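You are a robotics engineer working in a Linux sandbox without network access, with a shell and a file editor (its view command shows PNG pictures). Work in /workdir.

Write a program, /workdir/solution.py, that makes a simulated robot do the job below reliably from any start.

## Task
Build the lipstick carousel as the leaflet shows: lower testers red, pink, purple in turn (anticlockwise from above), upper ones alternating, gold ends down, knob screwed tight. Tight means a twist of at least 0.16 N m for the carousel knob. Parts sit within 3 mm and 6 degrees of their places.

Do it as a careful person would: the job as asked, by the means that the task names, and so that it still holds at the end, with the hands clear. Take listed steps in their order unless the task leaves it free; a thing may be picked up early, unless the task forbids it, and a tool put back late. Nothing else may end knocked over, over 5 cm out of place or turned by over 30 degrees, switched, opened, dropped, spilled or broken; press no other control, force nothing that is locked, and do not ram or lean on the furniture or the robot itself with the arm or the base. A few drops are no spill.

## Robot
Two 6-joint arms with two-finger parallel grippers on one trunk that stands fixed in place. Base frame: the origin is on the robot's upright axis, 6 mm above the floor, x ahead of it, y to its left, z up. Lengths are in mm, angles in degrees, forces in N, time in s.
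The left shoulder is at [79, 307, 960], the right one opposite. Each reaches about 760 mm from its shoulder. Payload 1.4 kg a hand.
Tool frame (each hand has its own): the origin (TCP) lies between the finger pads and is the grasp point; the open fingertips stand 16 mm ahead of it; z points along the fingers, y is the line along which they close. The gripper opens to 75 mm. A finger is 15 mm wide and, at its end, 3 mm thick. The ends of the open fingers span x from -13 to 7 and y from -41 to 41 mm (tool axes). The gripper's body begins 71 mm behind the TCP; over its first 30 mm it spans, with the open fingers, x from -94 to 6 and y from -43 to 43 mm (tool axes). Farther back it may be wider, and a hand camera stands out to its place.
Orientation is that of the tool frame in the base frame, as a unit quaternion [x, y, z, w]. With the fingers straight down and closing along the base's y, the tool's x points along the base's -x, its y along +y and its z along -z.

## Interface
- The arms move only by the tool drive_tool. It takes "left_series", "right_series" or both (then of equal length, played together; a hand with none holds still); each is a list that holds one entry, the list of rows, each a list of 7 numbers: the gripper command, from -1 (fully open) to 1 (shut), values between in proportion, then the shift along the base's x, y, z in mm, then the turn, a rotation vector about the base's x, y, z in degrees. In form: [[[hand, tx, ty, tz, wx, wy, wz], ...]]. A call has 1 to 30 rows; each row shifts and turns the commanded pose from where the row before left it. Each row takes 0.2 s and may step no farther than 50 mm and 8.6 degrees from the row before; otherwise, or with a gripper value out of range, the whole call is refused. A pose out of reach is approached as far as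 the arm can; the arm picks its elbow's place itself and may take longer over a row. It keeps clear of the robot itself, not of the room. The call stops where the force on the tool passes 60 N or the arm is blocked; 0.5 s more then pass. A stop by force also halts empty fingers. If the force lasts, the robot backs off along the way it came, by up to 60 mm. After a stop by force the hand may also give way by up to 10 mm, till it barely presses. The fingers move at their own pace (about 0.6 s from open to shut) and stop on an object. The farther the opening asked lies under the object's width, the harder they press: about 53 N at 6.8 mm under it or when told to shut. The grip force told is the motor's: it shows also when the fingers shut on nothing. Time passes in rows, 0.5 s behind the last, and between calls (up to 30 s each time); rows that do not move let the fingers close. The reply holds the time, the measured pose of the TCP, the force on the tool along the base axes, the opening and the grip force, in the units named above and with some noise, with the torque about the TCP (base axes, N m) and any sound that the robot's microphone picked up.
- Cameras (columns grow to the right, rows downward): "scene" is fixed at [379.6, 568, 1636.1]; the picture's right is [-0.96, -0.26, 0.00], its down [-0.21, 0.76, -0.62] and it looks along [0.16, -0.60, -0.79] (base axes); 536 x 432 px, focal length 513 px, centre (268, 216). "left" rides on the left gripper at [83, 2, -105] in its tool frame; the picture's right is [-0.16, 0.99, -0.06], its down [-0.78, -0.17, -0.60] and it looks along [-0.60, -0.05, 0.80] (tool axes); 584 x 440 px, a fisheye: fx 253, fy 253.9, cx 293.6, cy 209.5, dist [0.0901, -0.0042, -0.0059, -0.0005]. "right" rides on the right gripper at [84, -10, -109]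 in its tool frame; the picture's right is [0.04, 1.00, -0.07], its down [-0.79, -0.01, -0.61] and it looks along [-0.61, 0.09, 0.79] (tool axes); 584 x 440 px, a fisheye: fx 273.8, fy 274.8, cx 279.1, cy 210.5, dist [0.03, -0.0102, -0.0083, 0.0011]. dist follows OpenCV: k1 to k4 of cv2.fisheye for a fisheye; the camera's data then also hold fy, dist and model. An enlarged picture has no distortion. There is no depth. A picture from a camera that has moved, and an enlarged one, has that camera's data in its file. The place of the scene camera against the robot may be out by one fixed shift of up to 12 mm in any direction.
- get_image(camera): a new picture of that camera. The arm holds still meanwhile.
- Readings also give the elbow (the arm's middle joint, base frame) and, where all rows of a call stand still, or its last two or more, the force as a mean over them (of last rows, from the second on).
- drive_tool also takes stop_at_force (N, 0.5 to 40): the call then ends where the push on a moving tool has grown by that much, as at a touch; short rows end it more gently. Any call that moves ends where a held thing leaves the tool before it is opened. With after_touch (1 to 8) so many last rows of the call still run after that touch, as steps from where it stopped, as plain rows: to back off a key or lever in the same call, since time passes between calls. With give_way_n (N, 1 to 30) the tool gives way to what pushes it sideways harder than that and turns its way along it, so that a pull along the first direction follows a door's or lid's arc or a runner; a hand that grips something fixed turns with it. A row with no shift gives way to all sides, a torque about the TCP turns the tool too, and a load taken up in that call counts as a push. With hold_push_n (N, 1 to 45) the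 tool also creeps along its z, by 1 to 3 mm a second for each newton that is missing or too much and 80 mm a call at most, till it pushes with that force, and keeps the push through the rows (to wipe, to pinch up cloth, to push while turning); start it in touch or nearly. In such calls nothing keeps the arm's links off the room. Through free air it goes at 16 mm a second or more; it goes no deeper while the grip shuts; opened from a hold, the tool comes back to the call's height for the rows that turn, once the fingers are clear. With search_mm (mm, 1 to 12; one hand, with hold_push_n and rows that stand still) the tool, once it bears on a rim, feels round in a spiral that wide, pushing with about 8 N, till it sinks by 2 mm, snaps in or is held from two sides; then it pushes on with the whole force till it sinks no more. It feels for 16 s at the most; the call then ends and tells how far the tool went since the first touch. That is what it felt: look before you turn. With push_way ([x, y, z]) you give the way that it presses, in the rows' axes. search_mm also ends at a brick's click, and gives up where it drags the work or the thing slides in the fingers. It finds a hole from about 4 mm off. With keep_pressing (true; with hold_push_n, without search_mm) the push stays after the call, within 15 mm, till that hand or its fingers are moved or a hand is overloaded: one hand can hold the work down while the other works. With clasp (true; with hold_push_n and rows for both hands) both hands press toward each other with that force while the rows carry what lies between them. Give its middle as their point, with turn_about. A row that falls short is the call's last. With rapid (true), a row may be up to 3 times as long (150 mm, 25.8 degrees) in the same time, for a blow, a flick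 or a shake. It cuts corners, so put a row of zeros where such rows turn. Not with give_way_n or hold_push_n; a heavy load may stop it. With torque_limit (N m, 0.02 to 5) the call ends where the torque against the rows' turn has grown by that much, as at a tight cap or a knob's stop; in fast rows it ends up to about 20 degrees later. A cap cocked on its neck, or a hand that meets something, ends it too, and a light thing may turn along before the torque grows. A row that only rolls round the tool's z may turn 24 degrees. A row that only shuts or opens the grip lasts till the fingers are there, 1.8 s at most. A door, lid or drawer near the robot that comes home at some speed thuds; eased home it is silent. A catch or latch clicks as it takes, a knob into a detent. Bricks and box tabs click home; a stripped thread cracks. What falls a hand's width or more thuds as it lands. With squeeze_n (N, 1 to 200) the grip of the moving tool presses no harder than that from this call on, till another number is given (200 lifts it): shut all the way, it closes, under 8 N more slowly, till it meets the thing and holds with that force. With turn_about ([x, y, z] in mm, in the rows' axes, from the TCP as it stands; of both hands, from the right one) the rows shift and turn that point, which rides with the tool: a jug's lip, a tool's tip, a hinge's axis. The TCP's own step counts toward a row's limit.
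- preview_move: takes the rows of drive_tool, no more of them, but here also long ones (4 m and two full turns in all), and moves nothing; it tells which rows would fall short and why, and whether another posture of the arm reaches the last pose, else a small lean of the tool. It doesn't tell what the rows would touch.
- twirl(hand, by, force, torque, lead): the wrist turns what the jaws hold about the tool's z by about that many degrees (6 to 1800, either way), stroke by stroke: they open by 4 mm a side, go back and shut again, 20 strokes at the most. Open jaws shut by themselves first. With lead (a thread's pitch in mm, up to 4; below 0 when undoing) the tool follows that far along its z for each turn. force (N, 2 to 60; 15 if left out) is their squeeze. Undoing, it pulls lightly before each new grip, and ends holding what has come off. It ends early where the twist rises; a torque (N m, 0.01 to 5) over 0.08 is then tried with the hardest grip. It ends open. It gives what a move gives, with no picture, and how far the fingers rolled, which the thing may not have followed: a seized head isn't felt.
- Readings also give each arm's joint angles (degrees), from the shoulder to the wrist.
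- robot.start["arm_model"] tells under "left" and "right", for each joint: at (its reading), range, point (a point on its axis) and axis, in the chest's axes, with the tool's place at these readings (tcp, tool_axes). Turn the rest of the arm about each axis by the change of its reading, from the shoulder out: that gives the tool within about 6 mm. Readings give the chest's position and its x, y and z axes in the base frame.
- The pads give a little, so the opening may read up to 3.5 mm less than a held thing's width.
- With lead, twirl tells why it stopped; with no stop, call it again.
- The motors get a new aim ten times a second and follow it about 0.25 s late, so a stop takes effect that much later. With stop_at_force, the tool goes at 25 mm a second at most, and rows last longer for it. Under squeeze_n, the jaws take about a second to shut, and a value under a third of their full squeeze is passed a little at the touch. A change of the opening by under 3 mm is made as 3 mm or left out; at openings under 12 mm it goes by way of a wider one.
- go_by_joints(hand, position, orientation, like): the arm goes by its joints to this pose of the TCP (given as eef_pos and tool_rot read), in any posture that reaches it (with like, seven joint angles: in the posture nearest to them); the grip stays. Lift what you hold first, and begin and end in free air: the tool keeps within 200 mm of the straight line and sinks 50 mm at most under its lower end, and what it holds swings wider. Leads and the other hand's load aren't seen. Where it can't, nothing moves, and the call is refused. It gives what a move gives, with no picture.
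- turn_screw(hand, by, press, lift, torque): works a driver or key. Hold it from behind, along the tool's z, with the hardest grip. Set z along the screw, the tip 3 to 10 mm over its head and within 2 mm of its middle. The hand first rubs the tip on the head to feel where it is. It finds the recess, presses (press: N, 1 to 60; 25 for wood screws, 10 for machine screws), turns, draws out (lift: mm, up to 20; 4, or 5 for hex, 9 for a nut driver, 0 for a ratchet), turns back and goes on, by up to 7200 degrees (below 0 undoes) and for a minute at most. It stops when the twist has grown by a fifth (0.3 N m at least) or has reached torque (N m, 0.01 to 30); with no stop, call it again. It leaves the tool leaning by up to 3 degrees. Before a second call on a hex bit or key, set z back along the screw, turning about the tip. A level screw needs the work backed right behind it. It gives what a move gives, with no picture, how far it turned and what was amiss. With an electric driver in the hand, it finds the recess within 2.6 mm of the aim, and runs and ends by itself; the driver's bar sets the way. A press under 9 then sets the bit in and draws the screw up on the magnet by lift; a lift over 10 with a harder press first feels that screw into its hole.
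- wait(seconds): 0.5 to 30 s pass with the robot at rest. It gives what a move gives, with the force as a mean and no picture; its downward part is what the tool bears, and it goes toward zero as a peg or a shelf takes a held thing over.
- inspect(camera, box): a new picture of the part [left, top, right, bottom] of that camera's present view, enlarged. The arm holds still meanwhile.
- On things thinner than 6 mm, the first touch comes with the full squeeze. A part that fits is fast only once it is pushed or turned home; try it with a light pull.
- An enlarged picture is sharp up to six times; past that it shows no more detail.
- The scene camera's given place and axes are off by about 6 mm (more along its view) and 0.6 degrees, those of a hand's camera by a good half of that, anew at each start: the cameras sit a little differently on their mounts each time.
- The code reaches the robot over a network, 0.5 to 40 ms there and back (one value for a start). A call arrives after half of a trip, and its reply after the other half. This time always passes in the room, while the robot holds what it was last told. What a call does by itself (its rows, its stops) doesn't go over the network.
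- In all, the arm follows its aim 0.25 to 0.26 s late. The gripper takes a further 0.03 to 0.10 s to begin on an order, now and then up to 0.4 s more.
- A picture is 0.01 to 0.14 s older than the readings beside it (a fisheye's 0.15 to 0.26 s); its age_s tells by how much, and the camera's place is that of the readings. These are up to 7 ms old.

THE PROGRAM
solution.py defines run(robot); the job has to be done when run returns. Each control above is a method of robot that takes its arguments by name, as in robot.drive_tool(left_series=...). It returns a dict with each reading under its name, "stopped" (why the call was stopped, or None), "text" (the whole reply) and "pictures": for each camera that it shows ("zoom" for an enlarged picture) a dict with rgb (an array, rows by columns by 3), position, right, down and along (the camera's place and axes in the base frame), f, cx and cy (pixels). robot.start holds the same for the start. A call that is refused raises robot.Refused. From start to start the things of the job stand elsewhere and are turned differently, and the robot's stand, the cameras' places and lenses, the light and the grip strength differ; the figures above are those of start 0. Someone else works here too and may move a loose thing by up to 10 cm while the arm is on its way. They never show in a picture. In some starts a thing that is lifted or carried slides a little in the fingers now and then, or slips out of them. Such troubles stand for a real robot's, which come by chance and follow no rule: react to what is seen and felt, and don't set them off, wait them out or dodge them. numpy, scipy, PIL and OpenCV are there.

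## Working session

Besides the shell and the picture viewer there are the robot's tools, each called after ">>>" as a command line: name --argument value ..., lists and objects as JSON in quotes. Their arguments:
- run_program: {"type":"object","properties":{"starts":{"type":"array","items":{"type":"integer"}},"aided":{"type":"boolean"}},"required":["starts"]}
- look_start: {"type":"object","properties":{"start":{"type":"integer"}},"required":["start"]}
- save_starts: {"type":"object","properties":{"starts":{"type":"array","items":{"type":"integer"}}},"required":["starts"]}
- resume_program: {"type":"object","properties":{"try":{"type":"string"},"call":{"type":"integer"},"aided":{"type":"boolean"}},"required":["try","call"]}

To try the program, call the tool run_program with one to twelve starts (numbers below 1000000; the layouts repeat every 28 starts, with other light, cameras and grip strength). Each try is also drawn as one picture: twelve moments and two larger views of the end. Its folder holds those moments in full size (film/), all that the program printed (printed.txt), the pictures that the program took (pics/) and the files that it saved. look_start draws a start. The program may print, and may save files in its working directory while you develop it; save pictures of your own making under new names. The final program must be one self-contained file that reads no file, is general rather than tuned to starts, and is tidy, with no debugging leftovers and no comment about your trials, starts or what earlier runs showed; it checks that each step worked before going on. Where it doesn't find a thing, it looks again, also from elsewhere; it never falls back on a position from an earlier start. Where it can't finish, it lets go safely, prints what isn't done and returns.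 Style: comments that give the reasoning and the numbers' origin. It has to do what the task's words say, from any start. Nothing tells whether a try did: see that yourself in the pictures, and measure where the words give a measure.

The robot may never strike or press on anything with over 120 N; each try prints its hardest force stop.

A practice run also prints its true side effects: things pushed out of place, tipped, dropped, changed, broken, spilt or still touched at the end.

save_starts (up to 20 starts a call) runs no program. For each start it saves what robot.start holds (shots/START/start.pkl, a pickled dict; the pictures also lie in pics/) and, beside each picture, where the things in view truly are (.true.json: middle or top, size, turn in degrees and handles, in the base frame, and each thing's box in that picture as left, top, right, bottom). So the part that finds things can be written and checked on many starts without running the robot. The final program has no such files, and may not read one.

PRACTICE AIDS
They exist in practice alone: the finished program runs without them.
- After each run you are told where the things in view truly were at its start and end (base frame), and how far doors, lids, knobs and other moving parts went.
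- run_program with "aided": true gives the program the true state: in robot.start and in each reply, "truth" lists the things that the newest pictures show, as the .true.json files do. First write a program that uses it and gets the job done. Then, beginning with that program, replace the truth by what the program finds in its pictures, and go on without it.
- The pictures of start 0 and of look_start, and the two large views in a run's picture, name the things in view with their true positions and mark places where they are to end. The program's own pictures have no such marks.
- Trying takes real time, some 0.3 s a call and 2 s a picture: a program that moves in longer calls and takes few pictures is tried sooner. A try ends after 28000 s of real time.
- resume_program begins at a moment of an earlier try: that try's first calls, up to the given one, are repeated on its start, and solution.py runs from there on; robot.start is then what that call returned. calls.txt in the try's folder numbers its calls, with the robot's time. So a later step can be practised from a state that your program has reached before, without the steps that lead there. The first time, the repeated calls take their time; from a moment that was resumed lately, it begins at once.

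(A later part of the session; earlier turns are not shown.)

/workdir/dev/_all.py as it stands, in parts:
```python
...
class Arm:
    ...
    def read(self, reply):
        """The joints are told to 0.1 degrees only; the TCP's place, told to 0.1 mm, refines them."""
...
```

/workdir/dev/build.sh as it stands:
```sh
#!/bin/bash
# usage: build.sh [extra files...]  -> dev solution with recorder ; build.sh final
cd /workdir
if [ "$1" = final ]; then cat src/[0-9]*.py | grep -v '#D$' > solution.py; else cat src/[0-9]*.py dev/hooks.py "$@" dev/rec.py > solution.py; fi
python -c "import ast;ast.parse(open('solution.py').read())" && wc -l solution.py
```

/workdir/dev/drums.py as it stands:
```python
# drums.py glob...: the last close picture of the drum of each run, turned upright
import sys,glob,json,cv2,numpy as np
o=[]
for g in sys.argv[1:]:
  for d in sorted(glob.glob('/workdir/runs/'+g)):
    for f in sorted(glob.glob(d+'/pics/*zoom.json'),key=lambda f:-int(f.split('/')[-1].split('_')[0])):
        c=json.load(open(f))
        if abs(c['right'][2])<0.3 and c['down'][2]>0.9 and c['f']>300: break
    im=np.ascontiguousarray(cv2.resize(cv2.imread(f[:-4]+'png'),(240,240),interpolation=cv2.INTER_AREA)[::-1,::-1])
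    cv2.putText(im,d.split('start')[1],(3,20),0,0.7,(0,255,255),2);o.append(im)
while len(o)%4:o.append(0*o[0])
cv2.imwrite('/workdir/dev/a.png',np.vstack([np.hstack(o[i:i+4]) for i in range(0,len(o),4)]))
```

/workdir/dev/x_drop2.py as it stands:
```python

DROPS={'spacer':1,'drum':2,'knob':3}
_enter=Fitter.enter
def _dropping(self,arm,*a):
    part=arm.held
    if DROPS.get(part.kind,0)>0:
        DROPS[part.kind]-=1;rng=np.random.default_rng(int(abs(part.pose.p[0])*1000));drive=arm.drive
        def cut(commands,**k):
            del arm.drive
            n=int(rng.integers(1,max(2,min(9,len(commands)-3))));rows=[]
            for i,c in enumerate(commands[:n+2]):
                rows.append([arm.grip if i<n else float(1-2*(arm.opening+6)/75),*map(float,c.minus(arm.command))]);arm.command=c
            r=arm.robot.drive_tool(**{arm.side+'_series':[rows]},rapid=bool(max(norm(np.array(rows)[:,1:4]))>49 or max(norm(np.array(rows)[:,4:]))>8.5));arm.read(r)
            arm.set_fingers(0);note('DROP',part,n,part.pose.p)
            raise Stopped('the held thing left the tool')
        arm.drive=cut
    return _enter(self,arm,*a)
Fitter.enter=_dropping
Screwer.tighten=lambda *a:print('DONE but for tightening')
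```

>>> run_program --starts '[113,118,127,114,116,121,122,135]' --aided true

```text
start 113: the program ran to its end; ended at 1425 s after 985 calls; force stops 0; side effects: none; picture: runs/041_start113/film.png
truly, at the start (base frame, mm): carousel foot middle [523.0, 62.0, 860.0], turned -107.0 degrees; thrust ring middle [721.0, 48.0, 754.0], turned -93.0 degrees; thrust ring middle [529.0, 408.0, 754.0], turned -77.0 degrees; large carousel plate middle [601.0, 278.0, 768.0], turned -86.0 degrees; spacer tube middle [490.0, 386.0, 775.0], turned -63.0 degrees; small carousel plate middle [414.0, 221.0, 768.0], turned -90.0 degrees; sign drum middle [607.0, -80.0, 773.0], turned -83.0 degrees; red lipstick tester middle [511.0, -261.0, 789.0], turned 73.0 degrees; pink lipstick tester middle [520.0, -198.0, 789.0], turned -168.0 degrees; purple lipstick tester middle [430.0, -161.0, 789.0], turned -174.0 degrees; red lipstick tester middle [466.0, -132.0, 789.0], turned -132.0 degrees; pink lipstick tester middle [457.0, -195.0, 789.0], turned -146.0 degrees; purple lipstick tester middle [574.0, -265.0, 789.0], turned 109.0 degrees; orange lipstick tester middle [493.0, -165.0, 789.0], turned 58.0 degrees; brown lipstick tester middle [484.0, -228.0, 789.0], turned -40.0 degrees; orange lipstick tester middle [538.0, -294.0, 789.0], turned 70.0 degrees
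truly, at the end (base frame, mm): carousel foot middle [523.0, 62.0, 860.0], turned -107.0 degrees; large carousel plate middle [523.0, 63.0, 795.0], turned 166.0 degrees; spacer tube middle [522.0, 63.0, 839.0], turned -14.0 degrees; small carousel plate middle [523.0, 61.0, 892.0], turned 116.0 degrees; sign drum middle [523.0, 62.0, 933.0], turned -47.0 degrees; red lipstick tester middle [574.0, 49.0, 817.0], turned -115.0 degrees; pink lipstick tester middle [486.0, 25.0, 817.0], turned -110.0 degrees; purple lipstick tester middle [509.0, 114.0, 817.0], turned 117.0 degrees; red lipstick tester middle [471.0, 76.0, 817.0], turned 164.0 degrees; pink lipstick tester middle [560.0, 100.0, 817.0], turned 84.0 degrees; purple lipstick tester middle [536.0, 11.0, 817.0], turned -90.0 degrees; orange lipstick tester middle [564.0, 47.0, 913.0], turned -140.0 degrees; brown lipstick tester middle [537.0, 102.0, 913.0], turned -165.0 degrees; orange lipstick tester middle [483.0, 75.0, 913.0], turned 112.0 degrees; brown lipstick tester middle [509.0, 21.0, 913.0], turned 33.0 degrees; carousel knob middle [523.0, 62.0, 977.0], turned -67.0 degrees
Trouble: the held thing left the tool.
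Trouble: the held thing left the tool.
Trouble: the held thing left the tool.
Trouble: the held thing left the tool.
Trouble: the held thing left the tool.
Trouble: the held thing left the tool.
DONE but for tightening
real 1855 cpu 200 MB 387

start 118: the program ran to its end; ended at 1257 s after 895 calls; force stops 0; side effects: none; picture: runs/041_start118/film.png
truly, at the start (base frame, mm): carousel foot middle [537.0, 43.0, 853.0], turned -68.0 degrees; thrust ring middle [738.0, 141.0, 754.0], turned -62.0 degrees; thrust ring middle [660.0, 368.0, 754.0], turned -101.0 degrees; large carousel plate middle [445.0, 243.0, 766.0], turned -70.0 degrees; spacer tube middle [521.0, 352.0, 773.0], turned -37.0 degrees; small carousel plate middle [636.0, 280.0, 766.0], turned -76.0 degrees; sign drum middle [650.0, -163.0, 771.0], turned -92.0 degrees; red lipstick tester middle [512.0, -251.0, 787.0], turned -16.0 degrees; pink lipstick tester middle [537.0, -196.0, 787.0], turned -12.0 degrees; purple lipstick tester middle [465.0, -139.0, 787.0], turned 125.0 degrees; red lipstick tester middle [505.0, -122.0, 787.0], turned -100.0 degrees; pink lipstick tester middle [480.0, -176.0, 787.0], turned -22.0 degrees; purple lipstick tester middle [568.0, -270.0, 787.0], turned -130.0 degrees; orange lipstick tester middle [521.0, -159.0, 787.0], turned -59.0 degrees; brown lipstick tester middle [496.0, -214.0, 787.0], turned -128.0 degrees; orange lipstick tester middle [527.0, -288.0, 787.0], turned -41.0 degrees
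truly, at the end (base frame, mm): carousel foot middle [537.0, 43.0, 853.0], turned -68.0 degrees; large carousel plate middle [537.0, 43.0, 792.0], turned 149.0 degrees; spacer tube middle [537.0, 43.0, 833.0], turned -72.0 degrees; small carousel plate middle [537.0, 43.0, 883.0], turned 125.0 degrees; sign drum middle [537.0, 43.0, 922.0], turned -53.0 degrees; red lipstick tester middle [495.0, 69.0, 812.0], turned -98.0 degrees; pink lipstick tester middle [494.0, 18.0, 812.0], turned -19.0 degrees; purple lipstick tester middle [539.0, 93.0, 812.0], turned 9.0 degrees; red lipstick tester middle [580.0, 16.0, 812.0], turned 46.0 degrees; pink lipstick tester middle [581.0, 67.0, 812.0], turned 152.0 degrees; purple lipstick tester middle [536.0, -7.0, 812.0], turned -20.0 degrees; orange lipstick tester middle [497.0, 50.0, 903.0], turned -39.0 degrees; brown lipstick tester middle [545.0, 83.0, 903.0], turned 113.0 degrees; orange lipstick tester middle [577.0, 35.0, 903.0], turned 141.0 degrees; brown lipstick tester middle [529.0, 3.0, 903.0], turned 90.0 degrees; carousel knob middle [537.0, 43.0, 963.0], turned 11.0 degrees
Trouble: the held thing left the tool.
Trouble: the held thing left the tool.
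Trouble: the held thing left the tool.
Trouble: the held thing left the tool.
Trouble: the held thing left the tool.
Trouble: the held thing left the tool.
DONE but for tightening
real 1627 cpu 160 MB 378

start 127: the program ran to its end; ended at 1707 s after 1112 calls; force stops 0; side effects: none; picture: runs/041_start127/film.png
truly, at the start (base frame, mm): carousel foot middle [499.0, 31.0, 858.0], turned -78.0 degrees; thrust ring middle [692.0, 51.0, 751.0], turned -91.0 degrees; thrust ring middle [606.0, 388.0, 751.0], turned -91.0 degrees; large carousel plate middle [463.0, 202.0, 765.0], turned -96.0 degrees; spacer tube middle [491.0, 369.0, 772.0], turned -103.0 degrees; small carousel plate middle [641.0, 283.0, 765.0], turned -80.0 degrees; sign drum middle [678.0, -98.0, 770.0], turned -84.0 degrees; red lipstick tester middle [433.0, -217.0, 786.0], turned 58.0 degrees; pink lipstick tester middle [490.0, -188.0, 786.0], turned 16.0 degrees; purple lipstick tester middle [469.0, -93.0, 786.0], turned -160.0 degrees; red lipstick tester middle [514.0, -106.0, 786.0], turned -44.0 degrees; pink lipstick tester middle [457.0, -134.0, 786.0], turned -77.0 degrees; purple lipstick tester middle [466.0, -271.0, 786.0], turned 174.0 degrees; orange lipstick tester middle [502.0, -147.0, 786.0], turned 17.0 degrees; brown lipstick tester middle [445.0, -175.0, 786.0], turned -109.0 degrees; orange lipstick tester middle [421.0, -258.0, 786.0], turned -41.0 degrees
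truly, at the end (base frame, mm): carousel foot middle [499.0, 31.0, 858.0], turned -78.0 degrees; large carousel plate middle [499.0, 31.0, 792.0], turned 122.0 degrees; spacer tube middle [498.0, 32.0, 836.0], turned -143.0 degrees; small carousel plate middle [499.0, 31.0, 889.0], turned 157.0 degrees; sign drum middle [499.0, 31.0, 931.0], turned 72.0 degrees; red lipstick tester middle [471.0, 77.0, 814.0], turned -45.0 degrees; pink lipstick tester middle [446.0, 30.0, 814.0], turned 59.0 degrees; purple lipstick tester middle [474.0, -16.0, 814.0], turned -88.0 degrees; red lipstick tester middle [528.0, -14.0, 814.0], turned 46.0 degrees; pink lipstick tester middle [553.0, 33.0, 814.0], turned 111.0 degrees; purple lipstick tester middle [524.0, 78.0, 814.0], turned 87.0 degrees; orange lipstick tester middle [460.0, 15.0, 911.0], turned 36.0 degrees; brown lipstick tester middle [484.0, 71.0, 911.0], turned 168.0 degrees; orange lipstick tester middle [540.0, 47.0, 911.0], turned -170.0 degrees; brown lipstick tester middle [515.0, -9.0, 911.0], turned 34.0 degrees; carousel knob middle [499.0, 31.0, 974.0], turned -58.0 degrees
Trouble: the right arm stopped: stopped in row 6 (right hand): the held thing left the tool; the commanded pose is now the measured one.
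Trouble: the held thing left the tool.
Trouble: the held thing left the tool.
Trouble: the held thing left the tool.
Trouble: the held thing left the tool.
Trouble: the held thing left the tool.
Trouble: the held thing left the tool.
DONE but for tightening
real 2184 cpu 305 MB 383

start 114: the program ran to its end; ended at 1522 s after 1019 calls; force stops 0; side effects: none; picture: runs/041_start114/film.png
truly, at the start (base frame, mm): carousel foot middle [503.0, 19.0, 848.0], turned -93.0 degrees; thrust ring middle [667.0, 116.0, 751.0], turned -97.0 degrees; thrust ring middle [613.0, 353.0, 751.0], turned -111.0 degrees; large carousel plate middle [468.0, 250.0, 764.0], turned -94.0 degrees; spacer tube middle [528.0, 338.0, 770.0], turned -60.0 degrees; small carousel plate middle [620.0, 257.0, 764.0], turned -70.0 degrees; sign drum middle [636.0, -178.0, 768.0], turned -78.0 degrees; red lipstick tester middle [446.0, -219.0, 783.0], turned -154.0 degrees; pink lipstick tester middle [493.0, -186.0, 783.0], turned 86.0 degrees; purple lipstick tester middle [461.0, -103.0, 783.0], turned 140.0 degrees; red lipstick tester middle [504.0, -108.0, 783.0], turned -50.0 degrees; pink lipstick tester middle [456.0, -141.0, 783.0], turned -81.0 degrees; purple lipstick tester middle [483.0, -263.0, 783.0], turned 169.0 degrees; orange lipstick tester middle [499.0, -147.0, 783.0], turned 123.0 degrees; brown lipstick tester middle [451.0, -180.0, 783.0], turned 27.0 degrees; orange lipstick tester middle [440.0, -257.0, 783.0], turned 31.0 degrees
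truly, at the end (base frame, mm): carousel foot middle [502.0, 19.0, 848.0], turned -93.0 degrees; large carousel plate middle [502.0, 19.0, 789.0], turned 115.0 degrees; spacer tube middle [503.0, 19.0, 828.0], turned 171.0 degrees; small carousel plate middle [502.0, 19.0, 877.0], turned 121.0 degrees; sign drum middle [502.0, 18.0, 915.0], turned 35.0 degrees; red lipstick tester middle [483.0, 63.0, 808.0], turned 101.0 degrees; pink lipstick tester middle [454.0, 23.0, 808.0], turned 111.0 degrees; purple lipstick tester middle [475.0, -21.0, 808.0], turned 149.0 degrees; red lipstick tester middle [522.0, -25.0, 808.0], turned 13.0 degrees; pink lipstick tester middle [551.0, 13.0, 808.0], turned 103.0 degrees; orange lipstick tester middle [465.0, 28.0, 896.0], turned 143.0 degrees; brown lipstick tester middle [511.0, 57.0, 896.0], turned -92.0 degrees; orange lipstick tester middle [540.0, 10.0, 896.0], turned -165.0 degrees; brown lipstick tester middle [493.0, -18.0, 896.0], turned 68.0 degrees; carousel knob middle [502.0, 19.0, 954.0], turned -171.0 degrees; mailer left front ear middle [519.0, -637.0, 748.0], turned to -0.0 degrees (shut 90.0, open 0.0)
truly, parts that move: mailer left front ear turns from 90 (shut) to 0 (open) degrees: -0 at the start, -0 to -0 on the way, -0 at the end
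Trouble: the held thing left the tool.
Trouble: the held thing left the tool.
Trouble: the held thing left the tool.
Trouble: the fingers did not close on the drum.
Trouble: the held thing left the tool.
Trouble: the held thing left the tool.
Trouble: the held thing left the tool.
DONE but for tightening
real 1975 cpu 253 MB 377

start 116: the program ran to its end; ended at 1454 s after 1012 calls; force stops 0; side effects: none; picture: runs/041_start116/film.png
truly, at the start (base frame, mm): carousel foot middle [501.0, -6.0, 860.0], turned -83.0 degrees; thrust ring middle [664.0, 50.0, 748.0], turned -90.0 degrees; thrust ring middle [607.0, 351.0, 748.0], turned -60.0 degrees; large carousel plate middle [625.0, 235.0, 763.0], turned -91.0 degrees; spacer tube middle [538.0, 321.0, 770.0], turned -87.0 degrees; small carousel plate middle [432.0, 227.0, 763.0], turned -89.0 degrees; sign drum middle [589.0, -202.0, 768.0], turned -74.0 degrees; red lipstick tester middle [446.0, -284.0, 785.0], turned -175.0 degrees; pink lipstick tester middle [495.0, -238.0, 785.0], turned -171.0 degrees; purple lipstick tester middle [444.0, -149.0, 785.0], turned 0.0 degrees; red lipstick tester middle [493.0, -148.0, 785.0], turned -155.0 degrees; pink lipstick tester middle [445.0, -194.0, 785.0], turned -152.0 degrees; purple lipstick tester middle [497.0, -328.0, 785.0], turned 179.0 degrees; orange lipstick tester middle [494.0, -193.0, 785.0], turned 114.0 degrees; brown lipstick tester middle [445.0, -239.0, 785.0], turned -62.0 degrees; orange lipstick tester middle [447.0, -329.0, 785.0], turned 145.0 degrees
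truly, at the end (base frame, mm): carousel foot middle [501.0, -6.0, 860.0], turned -83.0 degrees; large carousel plate middle [501.0, -6.0, 792.0], turned 127.0 degrees; spacer tube middle [501.0, -6.0, 838.0], turned -132.0 degrees; small carousel plate middle [501.0, -6.0, 894.0], turned 120.0 degrees; sign drum middle [501.0, -6.0, 938.0], turned 123.0 degrees; red lipstick tester middle [469.0, 39.0, 814.0], turned 90.0 degrees; pink lipstick tester middle [447.0, -13.0, 814.0], turned -152.0 degrees; purple lipstick tester middle [524.0, 45.0, 814.0], turned -110.0 degrees; red lipstick tester middle [535.0, -51.0, 814.0], turned -59.0 degrees; pink lipstick tester middle [557.0, -1.0, 814.0], turned 26.0 degrees; purple lipstick tester middle [479.0, -57.0, 814.0], turned -88.0 degrees; orange lipstick tester middle [458.0, 5.0, 916.0], turned 137.0 degrees; brown lipstick tester middle [513.0, 37.0, 916.0], turned -165.0 degrees; orange lipstick tester middle [545.0, -18.0, 916.0], turned -21.0 degrees; brown lipstick tester middle [489.0, -50.0, 916.0], turned -61.0 degrees; carousel knob middle [501.0, -6.0, 985.0], turned -64.0 degrees
Trouble: the held thing left the tool.
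Trouble: the held thing left the tool.
Trouble: the held thing left the tool.
Trouble: the held thing left the tool.
Trouble: the held thing left the tool.
Trouble: the held thing left the tool.
DONE but for tightening
real 1883 cpu 221 MB 380

start 121: the program ran to its end; ended at 1456 s after 1026 calls; force stops 0; side effects: none; picture: runs/041_start121/film.png
truly, at the start (base frame, mm): carousel foot middle [571.0, -7.0, 850.0], turned -98.0 degrees; thrust ring middle [739.0, 3.0, 741.0], turned -95.0 degrees; thrust ring middle [708.0, 306.0, 741.0], turned -83.0 degrees; large carousel plate middle [687.0, 204.0, 755.0], turned -67.0 degrees; spacer tube middle [583.0, 343.0, 763.0], turned -108.0 degrees; small carousel plate middle [523.0, 170.0, 755.0], turned -90.0 degrees; sign drum middle [615.0, -183.0, 761.0], turned -124.0 degrees; red lipstick tester middle [472.0, -292.0, 777.0], turned 75.0 degrees; pink lipstick tester middle [517.0, -246.0, 777.0], turned 167.0 degrees; purple lipstick tester middle [465.0, -161.0, 777.0], turned 125.0 degrees; red lipstick tester middle [512.0, -158.0, 777.0], turned 120.0 degrees; pink lipstick tester middle [467.0, -205.0, 777.0], turned 69.0 degrees; purple lipstick tester middle [522.0, -333.0, 777.0], turned -96.0 degrees; orange lipstick tester middle [515.0, -202.0, 777.0], turned -93.0 degrees; brown lipstick tester middle [469.0, -248.0, 777.0], turned -151.0 degrees; orange lipstick tester middle [474.0, -335.0, 777.0], turned -106.0 degrees
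truly, at the end (base frame, mm): carousel foot middle [571.0, -7.0, 850.0], turned -98.0 degrees; large carousel plate middle [571.0, -7.0, 783.0], turned 156.0 degrees; small carousel plate middle [571.0, -8.0, 882.0], turned 119.0 degrees; sign drum middle [571.0, -7.0, 925.0], turned -117.0 degrees; pink lipstick tester middle [523.0, 15.0, 805.0], turned 155.0 degrees; purple lipstick tester middle [616.0, 24.0, 805.0], turned -13.0 degrees; red lipstick tester middle [576.0, -61.0, 805.0], turned -144.0 degrees; pink lipstick tester middle [621.0, -31.0, 805.0], turned -116.0 degrees; purple lipstick tester middle [527.0, -39.0, 805.0], turned -47.0 degrees; orange lipstick tester middle [530.0, 4.0, 904.0], turned -72.0 degrees; brown lipstick tester middle [584.0, 34.0, 904.0], turned 88.0 degrees; orange lipstick tester middle [613.0, -21.0, 904.0], turned 85.0 degrees; brown lipstick tester middle [558.0, -50.0, 904.0], turned 91.0 degrees; carousel knob middle [571.0, -7.0, 968.0], turned -87.0 degrees; hair dye box middle [124.0, 511.0, 992.0], turned -1.0 degrees; mailer left front ear middle [462.0, -641.0, 738.0], turned to -0.0 degrees (shut 90.0, open 0.0)
truly, parts that move: mailer left front ear turns from 90 (shut) to 0 (open) degrees: -0 at the start, -0 to -0 on the way, -0 at the end
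Trouble: the held thing left the tool.
Trouble: the held thing left the tool.
Trouble: the held thing left the tool.
Trouble: the held thing left the tool.
Trouble: the held thing left the tool.
Trouble: the held thing left the tool.
DONE but for tightening
real 1871 cpu 219 MB 380

start 122: the program ran to its end; ended at 1882 s after 1249 calls; force stops 0; side effects: none; picture: runs/041_start122/film.png
truly, at the start (base frame, mm): carousel foot middle [521.0, 14.0, 842.0], turned -89.0 degrees; thrust ring middle [715.0, 33.0, 737.0], turned -60.0 degrees; thrust ring middle [656.0, 328.0, 737.0], turned -89.0 degrees; large carousel plate middle [447.0, 184.0, 751.0], turned -99.0 degrees; spacer tube middle [507.0, 334.0, 758.0], turned -84.0 degrees; small carousel plate middle [598.0, 198.0, 751.0], turned -106.0 degrees; sign drum middle [665.0, -66.0, 756.0], turned -71.0 degrees; red lipstick tester middle [437.0, -285.0, 772.0], turned 111.0 degrees; pink lipstick tester middle [493.0, -255.0, 772.0], turned 63.0 degrees; purple lipstick tester middle [469.0, -161.0, 772.0], turned 11.0 degrees; red lipstick tester middle [515.0, -173.0, 772.0], turned -91.0 degrees; pink lipstick tester middle [459.0, -203.0, 772.0], turned 85.0 degrees; purple lipstick tester middle [471.0, -338.0, 772.0], turned 26.0 degrees; orange lipstick tester middle [504.0, -214.0, 772.0], turned 17.0 degrees; brown lipstick tester middle [448.0, -244.0, 772.0], turned 32.0 degrees; orange lipstick tester middle [426.0, -326.0, 772.0], turned 155.0 degrees
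truly, at the end (base frame, mm): carousel foot middle [521.0, 14.0, 842.0], turned -89.0 degrees; large carousel plate middle [522.0, 13.0, 778.0], turned 170.0 degrees; spacer tube middle [522.0, 13.0, 821.0], turned 23.0 degrees; small carousel plate middle [522.0, 13.0, 874.0], turned 155.0 degrees; sign drum middle [522.0, 14.0, 915.0], turned -34.0 degrees; red lipstick tester middle [470.0, 23.0, 799.0], turned 62.0 degrees; pink lipstick tester middle [487.0, -28.0, 799.0], turned 90.0 degrees; purple lipstick tester middle [539.0, -36.0, 799.0], turned 93.0 degrees; red lipstick tester middle [574.0, 3.0, 799.0], turned 114.0 degrees; pink lipstick tester middle [556.0, 53.0, 799.0], turned -43.0 degrees; purple lipstick tester middle [504.0, 63.0, 799.0], turned -22.0 degrees; orange lipstick tester middle [482.0, -1.0, 895.0], turned 42.0 degrees; brown lipstick tester middle [508.0, 53.0, 895.0], turned -16.0 degrees; orange lipstick tester middle [562.0, 27.0, 895.0], turned 31.0 degrees; brown lipstick tester middle [535.0, -27.0, 895.0], turned 31.0 degrees; carousel knob middle [521.0, 14.0, 958.0], turned 168.0 degrees
Trouble: the large plate has turned.
Trouble: the held thing left the tool.
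Trouble: the ring is not seen where it should be.
Trouble: the held thing left the tool.
Trouble: the drum is not seen where it should be.
Trouble: the held thing left the tool.
Trouble: the held thing left the tool.
Trouble: the right arm stopped: stopped in row 7 (right hand): the held thing left the tool; the commanded pose is now the measured one.
Trouble: the held thing left the tool.
Trouble: the held thing left the tool.
DONE but for tightening
real 2306 cpu 284 MB 390

start 135: the program ran to its end; ended at 1488 s after 1027 calls; force stops 0; side effects: none; picture: runs/041_start135/film.png
truly, at the start (base frame, mm): carousel foot middle [522.0, -6.0, 852.0], turned -87.0 degrees; thrust ring middle [688.0, 27.0, 742.0], turned -66.0 degrees; thrust ring middle [589.0, 319.0, 742.0], turned -102.0 degrees; large carousel plate middle [458.0, 211.0, 757.0], turned -78.0 degrees; spacer tube middle [542.0, 330.0, 764.0], turned -119.0 degrees; small carousel plate middle [670.0, 220.0, 757.0], turned -100.0 degrees; sign drum middle [691.0, -41.0, 762.0], turned -89.0 degrees; red lipstick tester middle [505.0, -263.0, 779.0], turned -140.0 degrees; pink lipstick tester middle [535.0, -205.0, 779.0], turned -148.0 degrees; purple lipstick tester middle [459.0, -139.0, 779.0], turned 57.0 degrees; red lipstick tester middle [504.0, -122.0, 779.0], turned 25.0 degrees; pink lipstick tester middle [474.0, -180.0, 779.0], turned 46.0 degrees; purple lipstick tester middle [566.0, -288.0, 779.0], turned 63.0 degrees; orange lipstick tester middle [519.0, -163.0, 779.0], turned 121.0 degrees; brown lipstick tester middle [489.0, -222.0, 779.0], turned 36.0 degrees; orange lipstick tester middle [520.0, -305.0, 779.0], turned 93.0 degrees
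truly, at the end (base frame, mm): carousel foot middle [521.0, -6.0, 852.0], turned -87.0 degrees; large carousel plate middle [522.0, -6.0, 785.0], turned 132.0 degrees; spacer tube middle [521.0, -6.0, 830.0], turned 21.0 degrees; small carousel plate middle [522.0, -6.0, 885.0], turned 153.0 degrees; sign drum middle [521.0, -5.0, 928.0], turned -87.0 degrees; red lipstick tester middle [486.0, 35.0, 807.0], turned 130.0 degrees; pink lipstick tester middle [468.0, -18.0, 807.0], turned -109.0 degrees; purple lipstick tester middle [539.0, 46.0, 807.0], turned -59.0 degrees; red lipstick tester middle [558.0, -47.0, 807.0], turned 164.0 degrees; pink lipstick tester middle [576.0, 5.0, 807.0], turned -144.0 degrees; purple lipstick tester middle [505.0, -58.0, 807.0], turned 171.0 degrees; orange lipstick tester middle [480.0, -20.0, 907.0], turned 137.0 degrees; brown lipstick tester middle [509.0, 36.0, 907.0], turned -16.0 degrees; orange lipstick tester middle [565.0, 7.0, 907.0], turned -26.0 degrees; brown lipstick tester middle [535.0, -48.0, 907.0], turned -136.0 degrees; carousel knob middle [521.0, -6.0, 973.0], turned 6.0 degrees
Trouble: the right arm stopped: stopped in row 7 (right hand): the held thing left the tool; the commanded pose is now the measured one.
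Trouble: the held thing left the tool.
Trouble: the held thing left the tool.
Trouble: the held thing left the tool.
Trouble: the held thing left the tool.
Trouble: the held thing left the tool.
Trouble: the held thing left the tool.
DONE but for tightening
real 1965 cpu 220 MB 378
```

```bash
cd /workdir; for d in runs/041_*; do echo "== $d $(grep -c ' enter ' $d/log.txt) $(grep -c ' enter ' ${d/041/040}/log.txt 2>/dev/null)"; grep "TRUTH drum" $d/log.txt | tail -1; grep -B1 -A5 "rather" $d/log.txt | grep "stance\|rather\|TRUTH" | cut -c1-100; done; grep -B14 "has turned" runs/041_start122/log.txt | cut -c1-170;  grep -B12 "did not close" runs/041_start114/log.txt | cut -c1-170; python dev/drums.py '041_*'
```

```text
== runs/041_start113 69 70
977:      TRUTH drum (523.00 62.00 933.00) tilt 0 yaw -47.00 est-true [-0.88 -0.79 0.28] lean 0.02
865:  stance knob 0.01 0.79
865:   rather [-0.00 -0.00 -1.00] 0.91
868:  stance knob 180.00 0.98
944:  stance knob 0.01 0.71
944:   rather [0.00 -0.00 -1.00] 0.92
== runs/041_start114 71 
1012:      TRUTH drum (503.00 19.00 915.00) tilt 0 yaw 89.00 est-true [-1.05 -0.46 -0.78] lean 0.04
346:  stance spacer 90.42 0.90
346:   rather [0.17 -0.99 0.01] 0.90
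346:      TRUTH spacer (552.00 251.00 757.00) tilt 90 yaw -169.00 est-true [-0.37 2.70 -2.19] lean 9
836:  stance knob 0.02 0.80
836:   rather [0.00 0.00 -1.00] 0.90
915:  stance knob 0.02 0.80
915:   rather [0.00 0.00 -1.00] 0.90
918:  stance knob 180.00 0.96
== runs/041_start116 72 
1005:      TRUTH drum (501.00 -6.00 938.00) tilt 0 yaw 123.00 est-true [-1.38 0.56 -1.01] lean 0.06
890:  stance knob 0.02 0.72
890:   rather [0.01 -0.00 -1.00] 0.94
893:  stance knob 180.00 0.99
971:  stance knob 0.02 0.70
971:   rather [0.00 -0.00 -1.00] 0.89
== runs/041_start118 70 61
888:      TRUTH drum (537.00 43.00 922.00) tilt 0 yaw -53.00 est-true [0.97 -0.40 0.46] lean 0.06
== runs/041_start121 79 
1018:      TRUTH drum (571.00 -7.00 925.00) tilt 0 yaw -117.00 est-true [0.01 1.05 -1.28] lean 0.04
828:  stance knob 0.03 0.81
828:   rather [-0.00 0.00 -1.00] 0.90
907:  stance knob 0.01 0.72
907:   rather [-0.00 0.07 -1.00] 0.89
910:  stance knob 175.89 0.97
986:  stance knob 0.01 0.71
986:   rather [0.00 0.00 -1.00] 0.90
== runs/041_start122 75 
1241:      TRUTH drum (522.00 14.00 915.00) tilt 0 yaw -34.00 est-true [-1.08 0.36 -0.81] lean 0.01
400:  stance spacer 90.00 0.89
400:   rather [0.41 0.91 -0.00] 0.90
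400:      TRUTH spacer (456.00 200.00 743.00) tilt 90 yaw 156.00 est-true [-0.20 1.33 0.52] lean 90.
1058:  stance knob 0.02 0.80
1058:   rather [0.00 0.01 -1.00] 0.90
1061:  stance knob 180.00 0.96
1139:  stance knob 0.01 0.70
1139:   rather [0.57 0.82 0.07] 0.90
1142:  stance knob 85.86 0.93
1202:  stance knob 0.01 0.79
1202:   rather [0.00 0.00 -1.00] 0.87
== runs/041_start127 75 62
1105:      TRUTH drum (499.00 31.00 931.00) tilt 0 yaw 72.00 est-true [-0.95 -0.11 0.17] lean 0.03
904:  stance knob 0.02 0.70
904:   rather [0.90 0.44 0.06] 0.90
904:   rather [0.90 0.44 0.06] 0.91
984:  stance knob 0.01 0.73
984:   rather [0.01 -0.01 -1.00] 0.92
987:  stance knob 180.00 0.94
1060:  stance knob 0.04 0.70
1060:   rather [0.02 0.00 -1.00] 0.93
== runs/041_start135 71 
1019:      TRUTH drum (521.00 -5.00 928.00) tilt 0 yaw -87.00 est-true [-0.27 -0.66 -0.64] lean 0.07
984:  stance knob 0.04 0.70
984:   rather [-0.07 -0.02 -1.00] 0.90
204:    meas ((red tester [0.50 -0.45 -0.40 0.01 0.06 0.00])) (0.91) [-0.00 0.00 0.00 0.00 -0.00 0.00]
204:      TRUTH red tester (514.00 -173.00 772.00) tilt 0 yaw -92.00 est-true [0.99 -1.17 -0.65] lean 0.06
204:  grip miss [1.20 -0.07 -0.10]
205:  gripped 18.20 18.78
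206:   move right 6 <[ 505.  -175.5  830.8] h7.2 t44.5> miss [0.17 0.05 -0.39 0.11 0.29 -0.02] F [0.90 0.60 -0.60] op 18.20
206: put red tester (33.32 0 0)
207:   move right 14 <[474.3 -31.  858. ] h32.8 t44.2> miss [0.25 -0.04 -0.48 -0.08 -0.27 -0.08] F [1.00 -0.40 -0.30] op 17.90
209:    find red tester 0.91 0.91 0.94 0.92
209:    find red tester 0.87 0.90 0.87 0.88
209:    find large plate 0.75 0.76 0.94 0.80
209:    find large plate 0.79 0.75 0.98 0.82
209:    meas ((red tester [0.07 1.09 -14.47 1.37 -0.51 -0.01]) (large plate [-1.43 1.63 -0.49 0.13 0.06 -20.05])) (0.78 0.81 0.76 0.75) [-1.41 -4.17 -1.02 -0.16 0.05 0.08
209:      TRUTH red tester (482.00 -26.00 812.00) tilt 1 yaw -67.00 est-true [-1.32 -0.59 0.34] lean 0.94
209:      TRUTH large plate (522.00 14.00 778.00) tilt 0 yaw 21.00 est-true [-1.95 -0.63 -0.08] lean 0.14
209: TROUBLE the large plate has turned
677:  lettering [0.30]
677:    find drum 0.84 0.90 0.83 0.86
677:    meas ((drum [0.31 -0.31 0.80 -0.03 -0.09 0.24])) (0.90) [-0.00 0.00 -0.00 -0.00 0.00 0.00]
677:      TRUTH drum (503.00 -73.00 766.00) tilt 90 yaw 72.00 est-true [-2.03 0.09 2.34] lean 89.85
678:   move right 5 <[497.7 -81.3 776.7] h74.1 t50.0> miss [0.13 -0.16 0.38 -0.38 0.29 0.31] F [-0.90 -0.80 -0.80] op 56.60
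679:  stance drum 89.85 0.90
679:  lettering [0.25]
679:    find drum 0.82 0.85 0.80 0.83
679:    meas ((drum [-0.00 -0.09 -0.84 -0.02 -0.08 -0.93])) (0.90) [0.00 0.00 0.00 0.00 -0.00 0.00]
679:      TRUTH drum (503.00 -73.00 766.00) tilt 90 yaw 72.00 est-true [-2.13 -0.32 1.53] lean 89.77
679:  grip miss [-0.96 0.89 -0.82]
680:  gripped 46.90 40.42
680: TROUBLE the fingers did not close on the drum
```

View /workdir/dev/a.png

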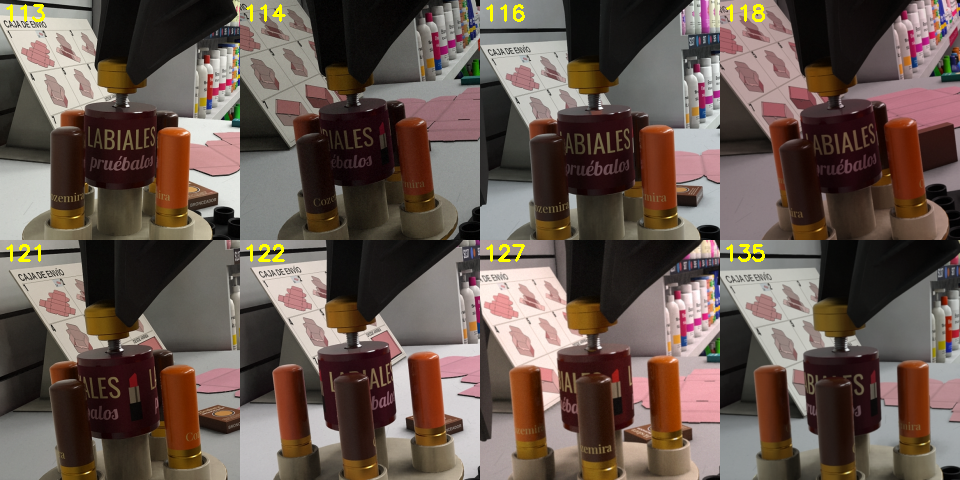

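```bash
cd /workdir; python - <<'E'
s=open('dev/x_drop2.py').read()
s=s.replace("DROPS={'spacer':1,'drum':2,'knob':3}","DROPS={2:1,4:1,7:1,10:1,11:1,14:1}").replace("DROPS.get(part.kind,0)","DROPS.get(len(self.stack),0)").replace("DROPS[part.kind]","DROPS[len(self.stack)]")
open('dev/x_drop3.py','w').write(s)
E
dev/build.sh dev/x_drop3.py
```

```text
2744 solution.py
```

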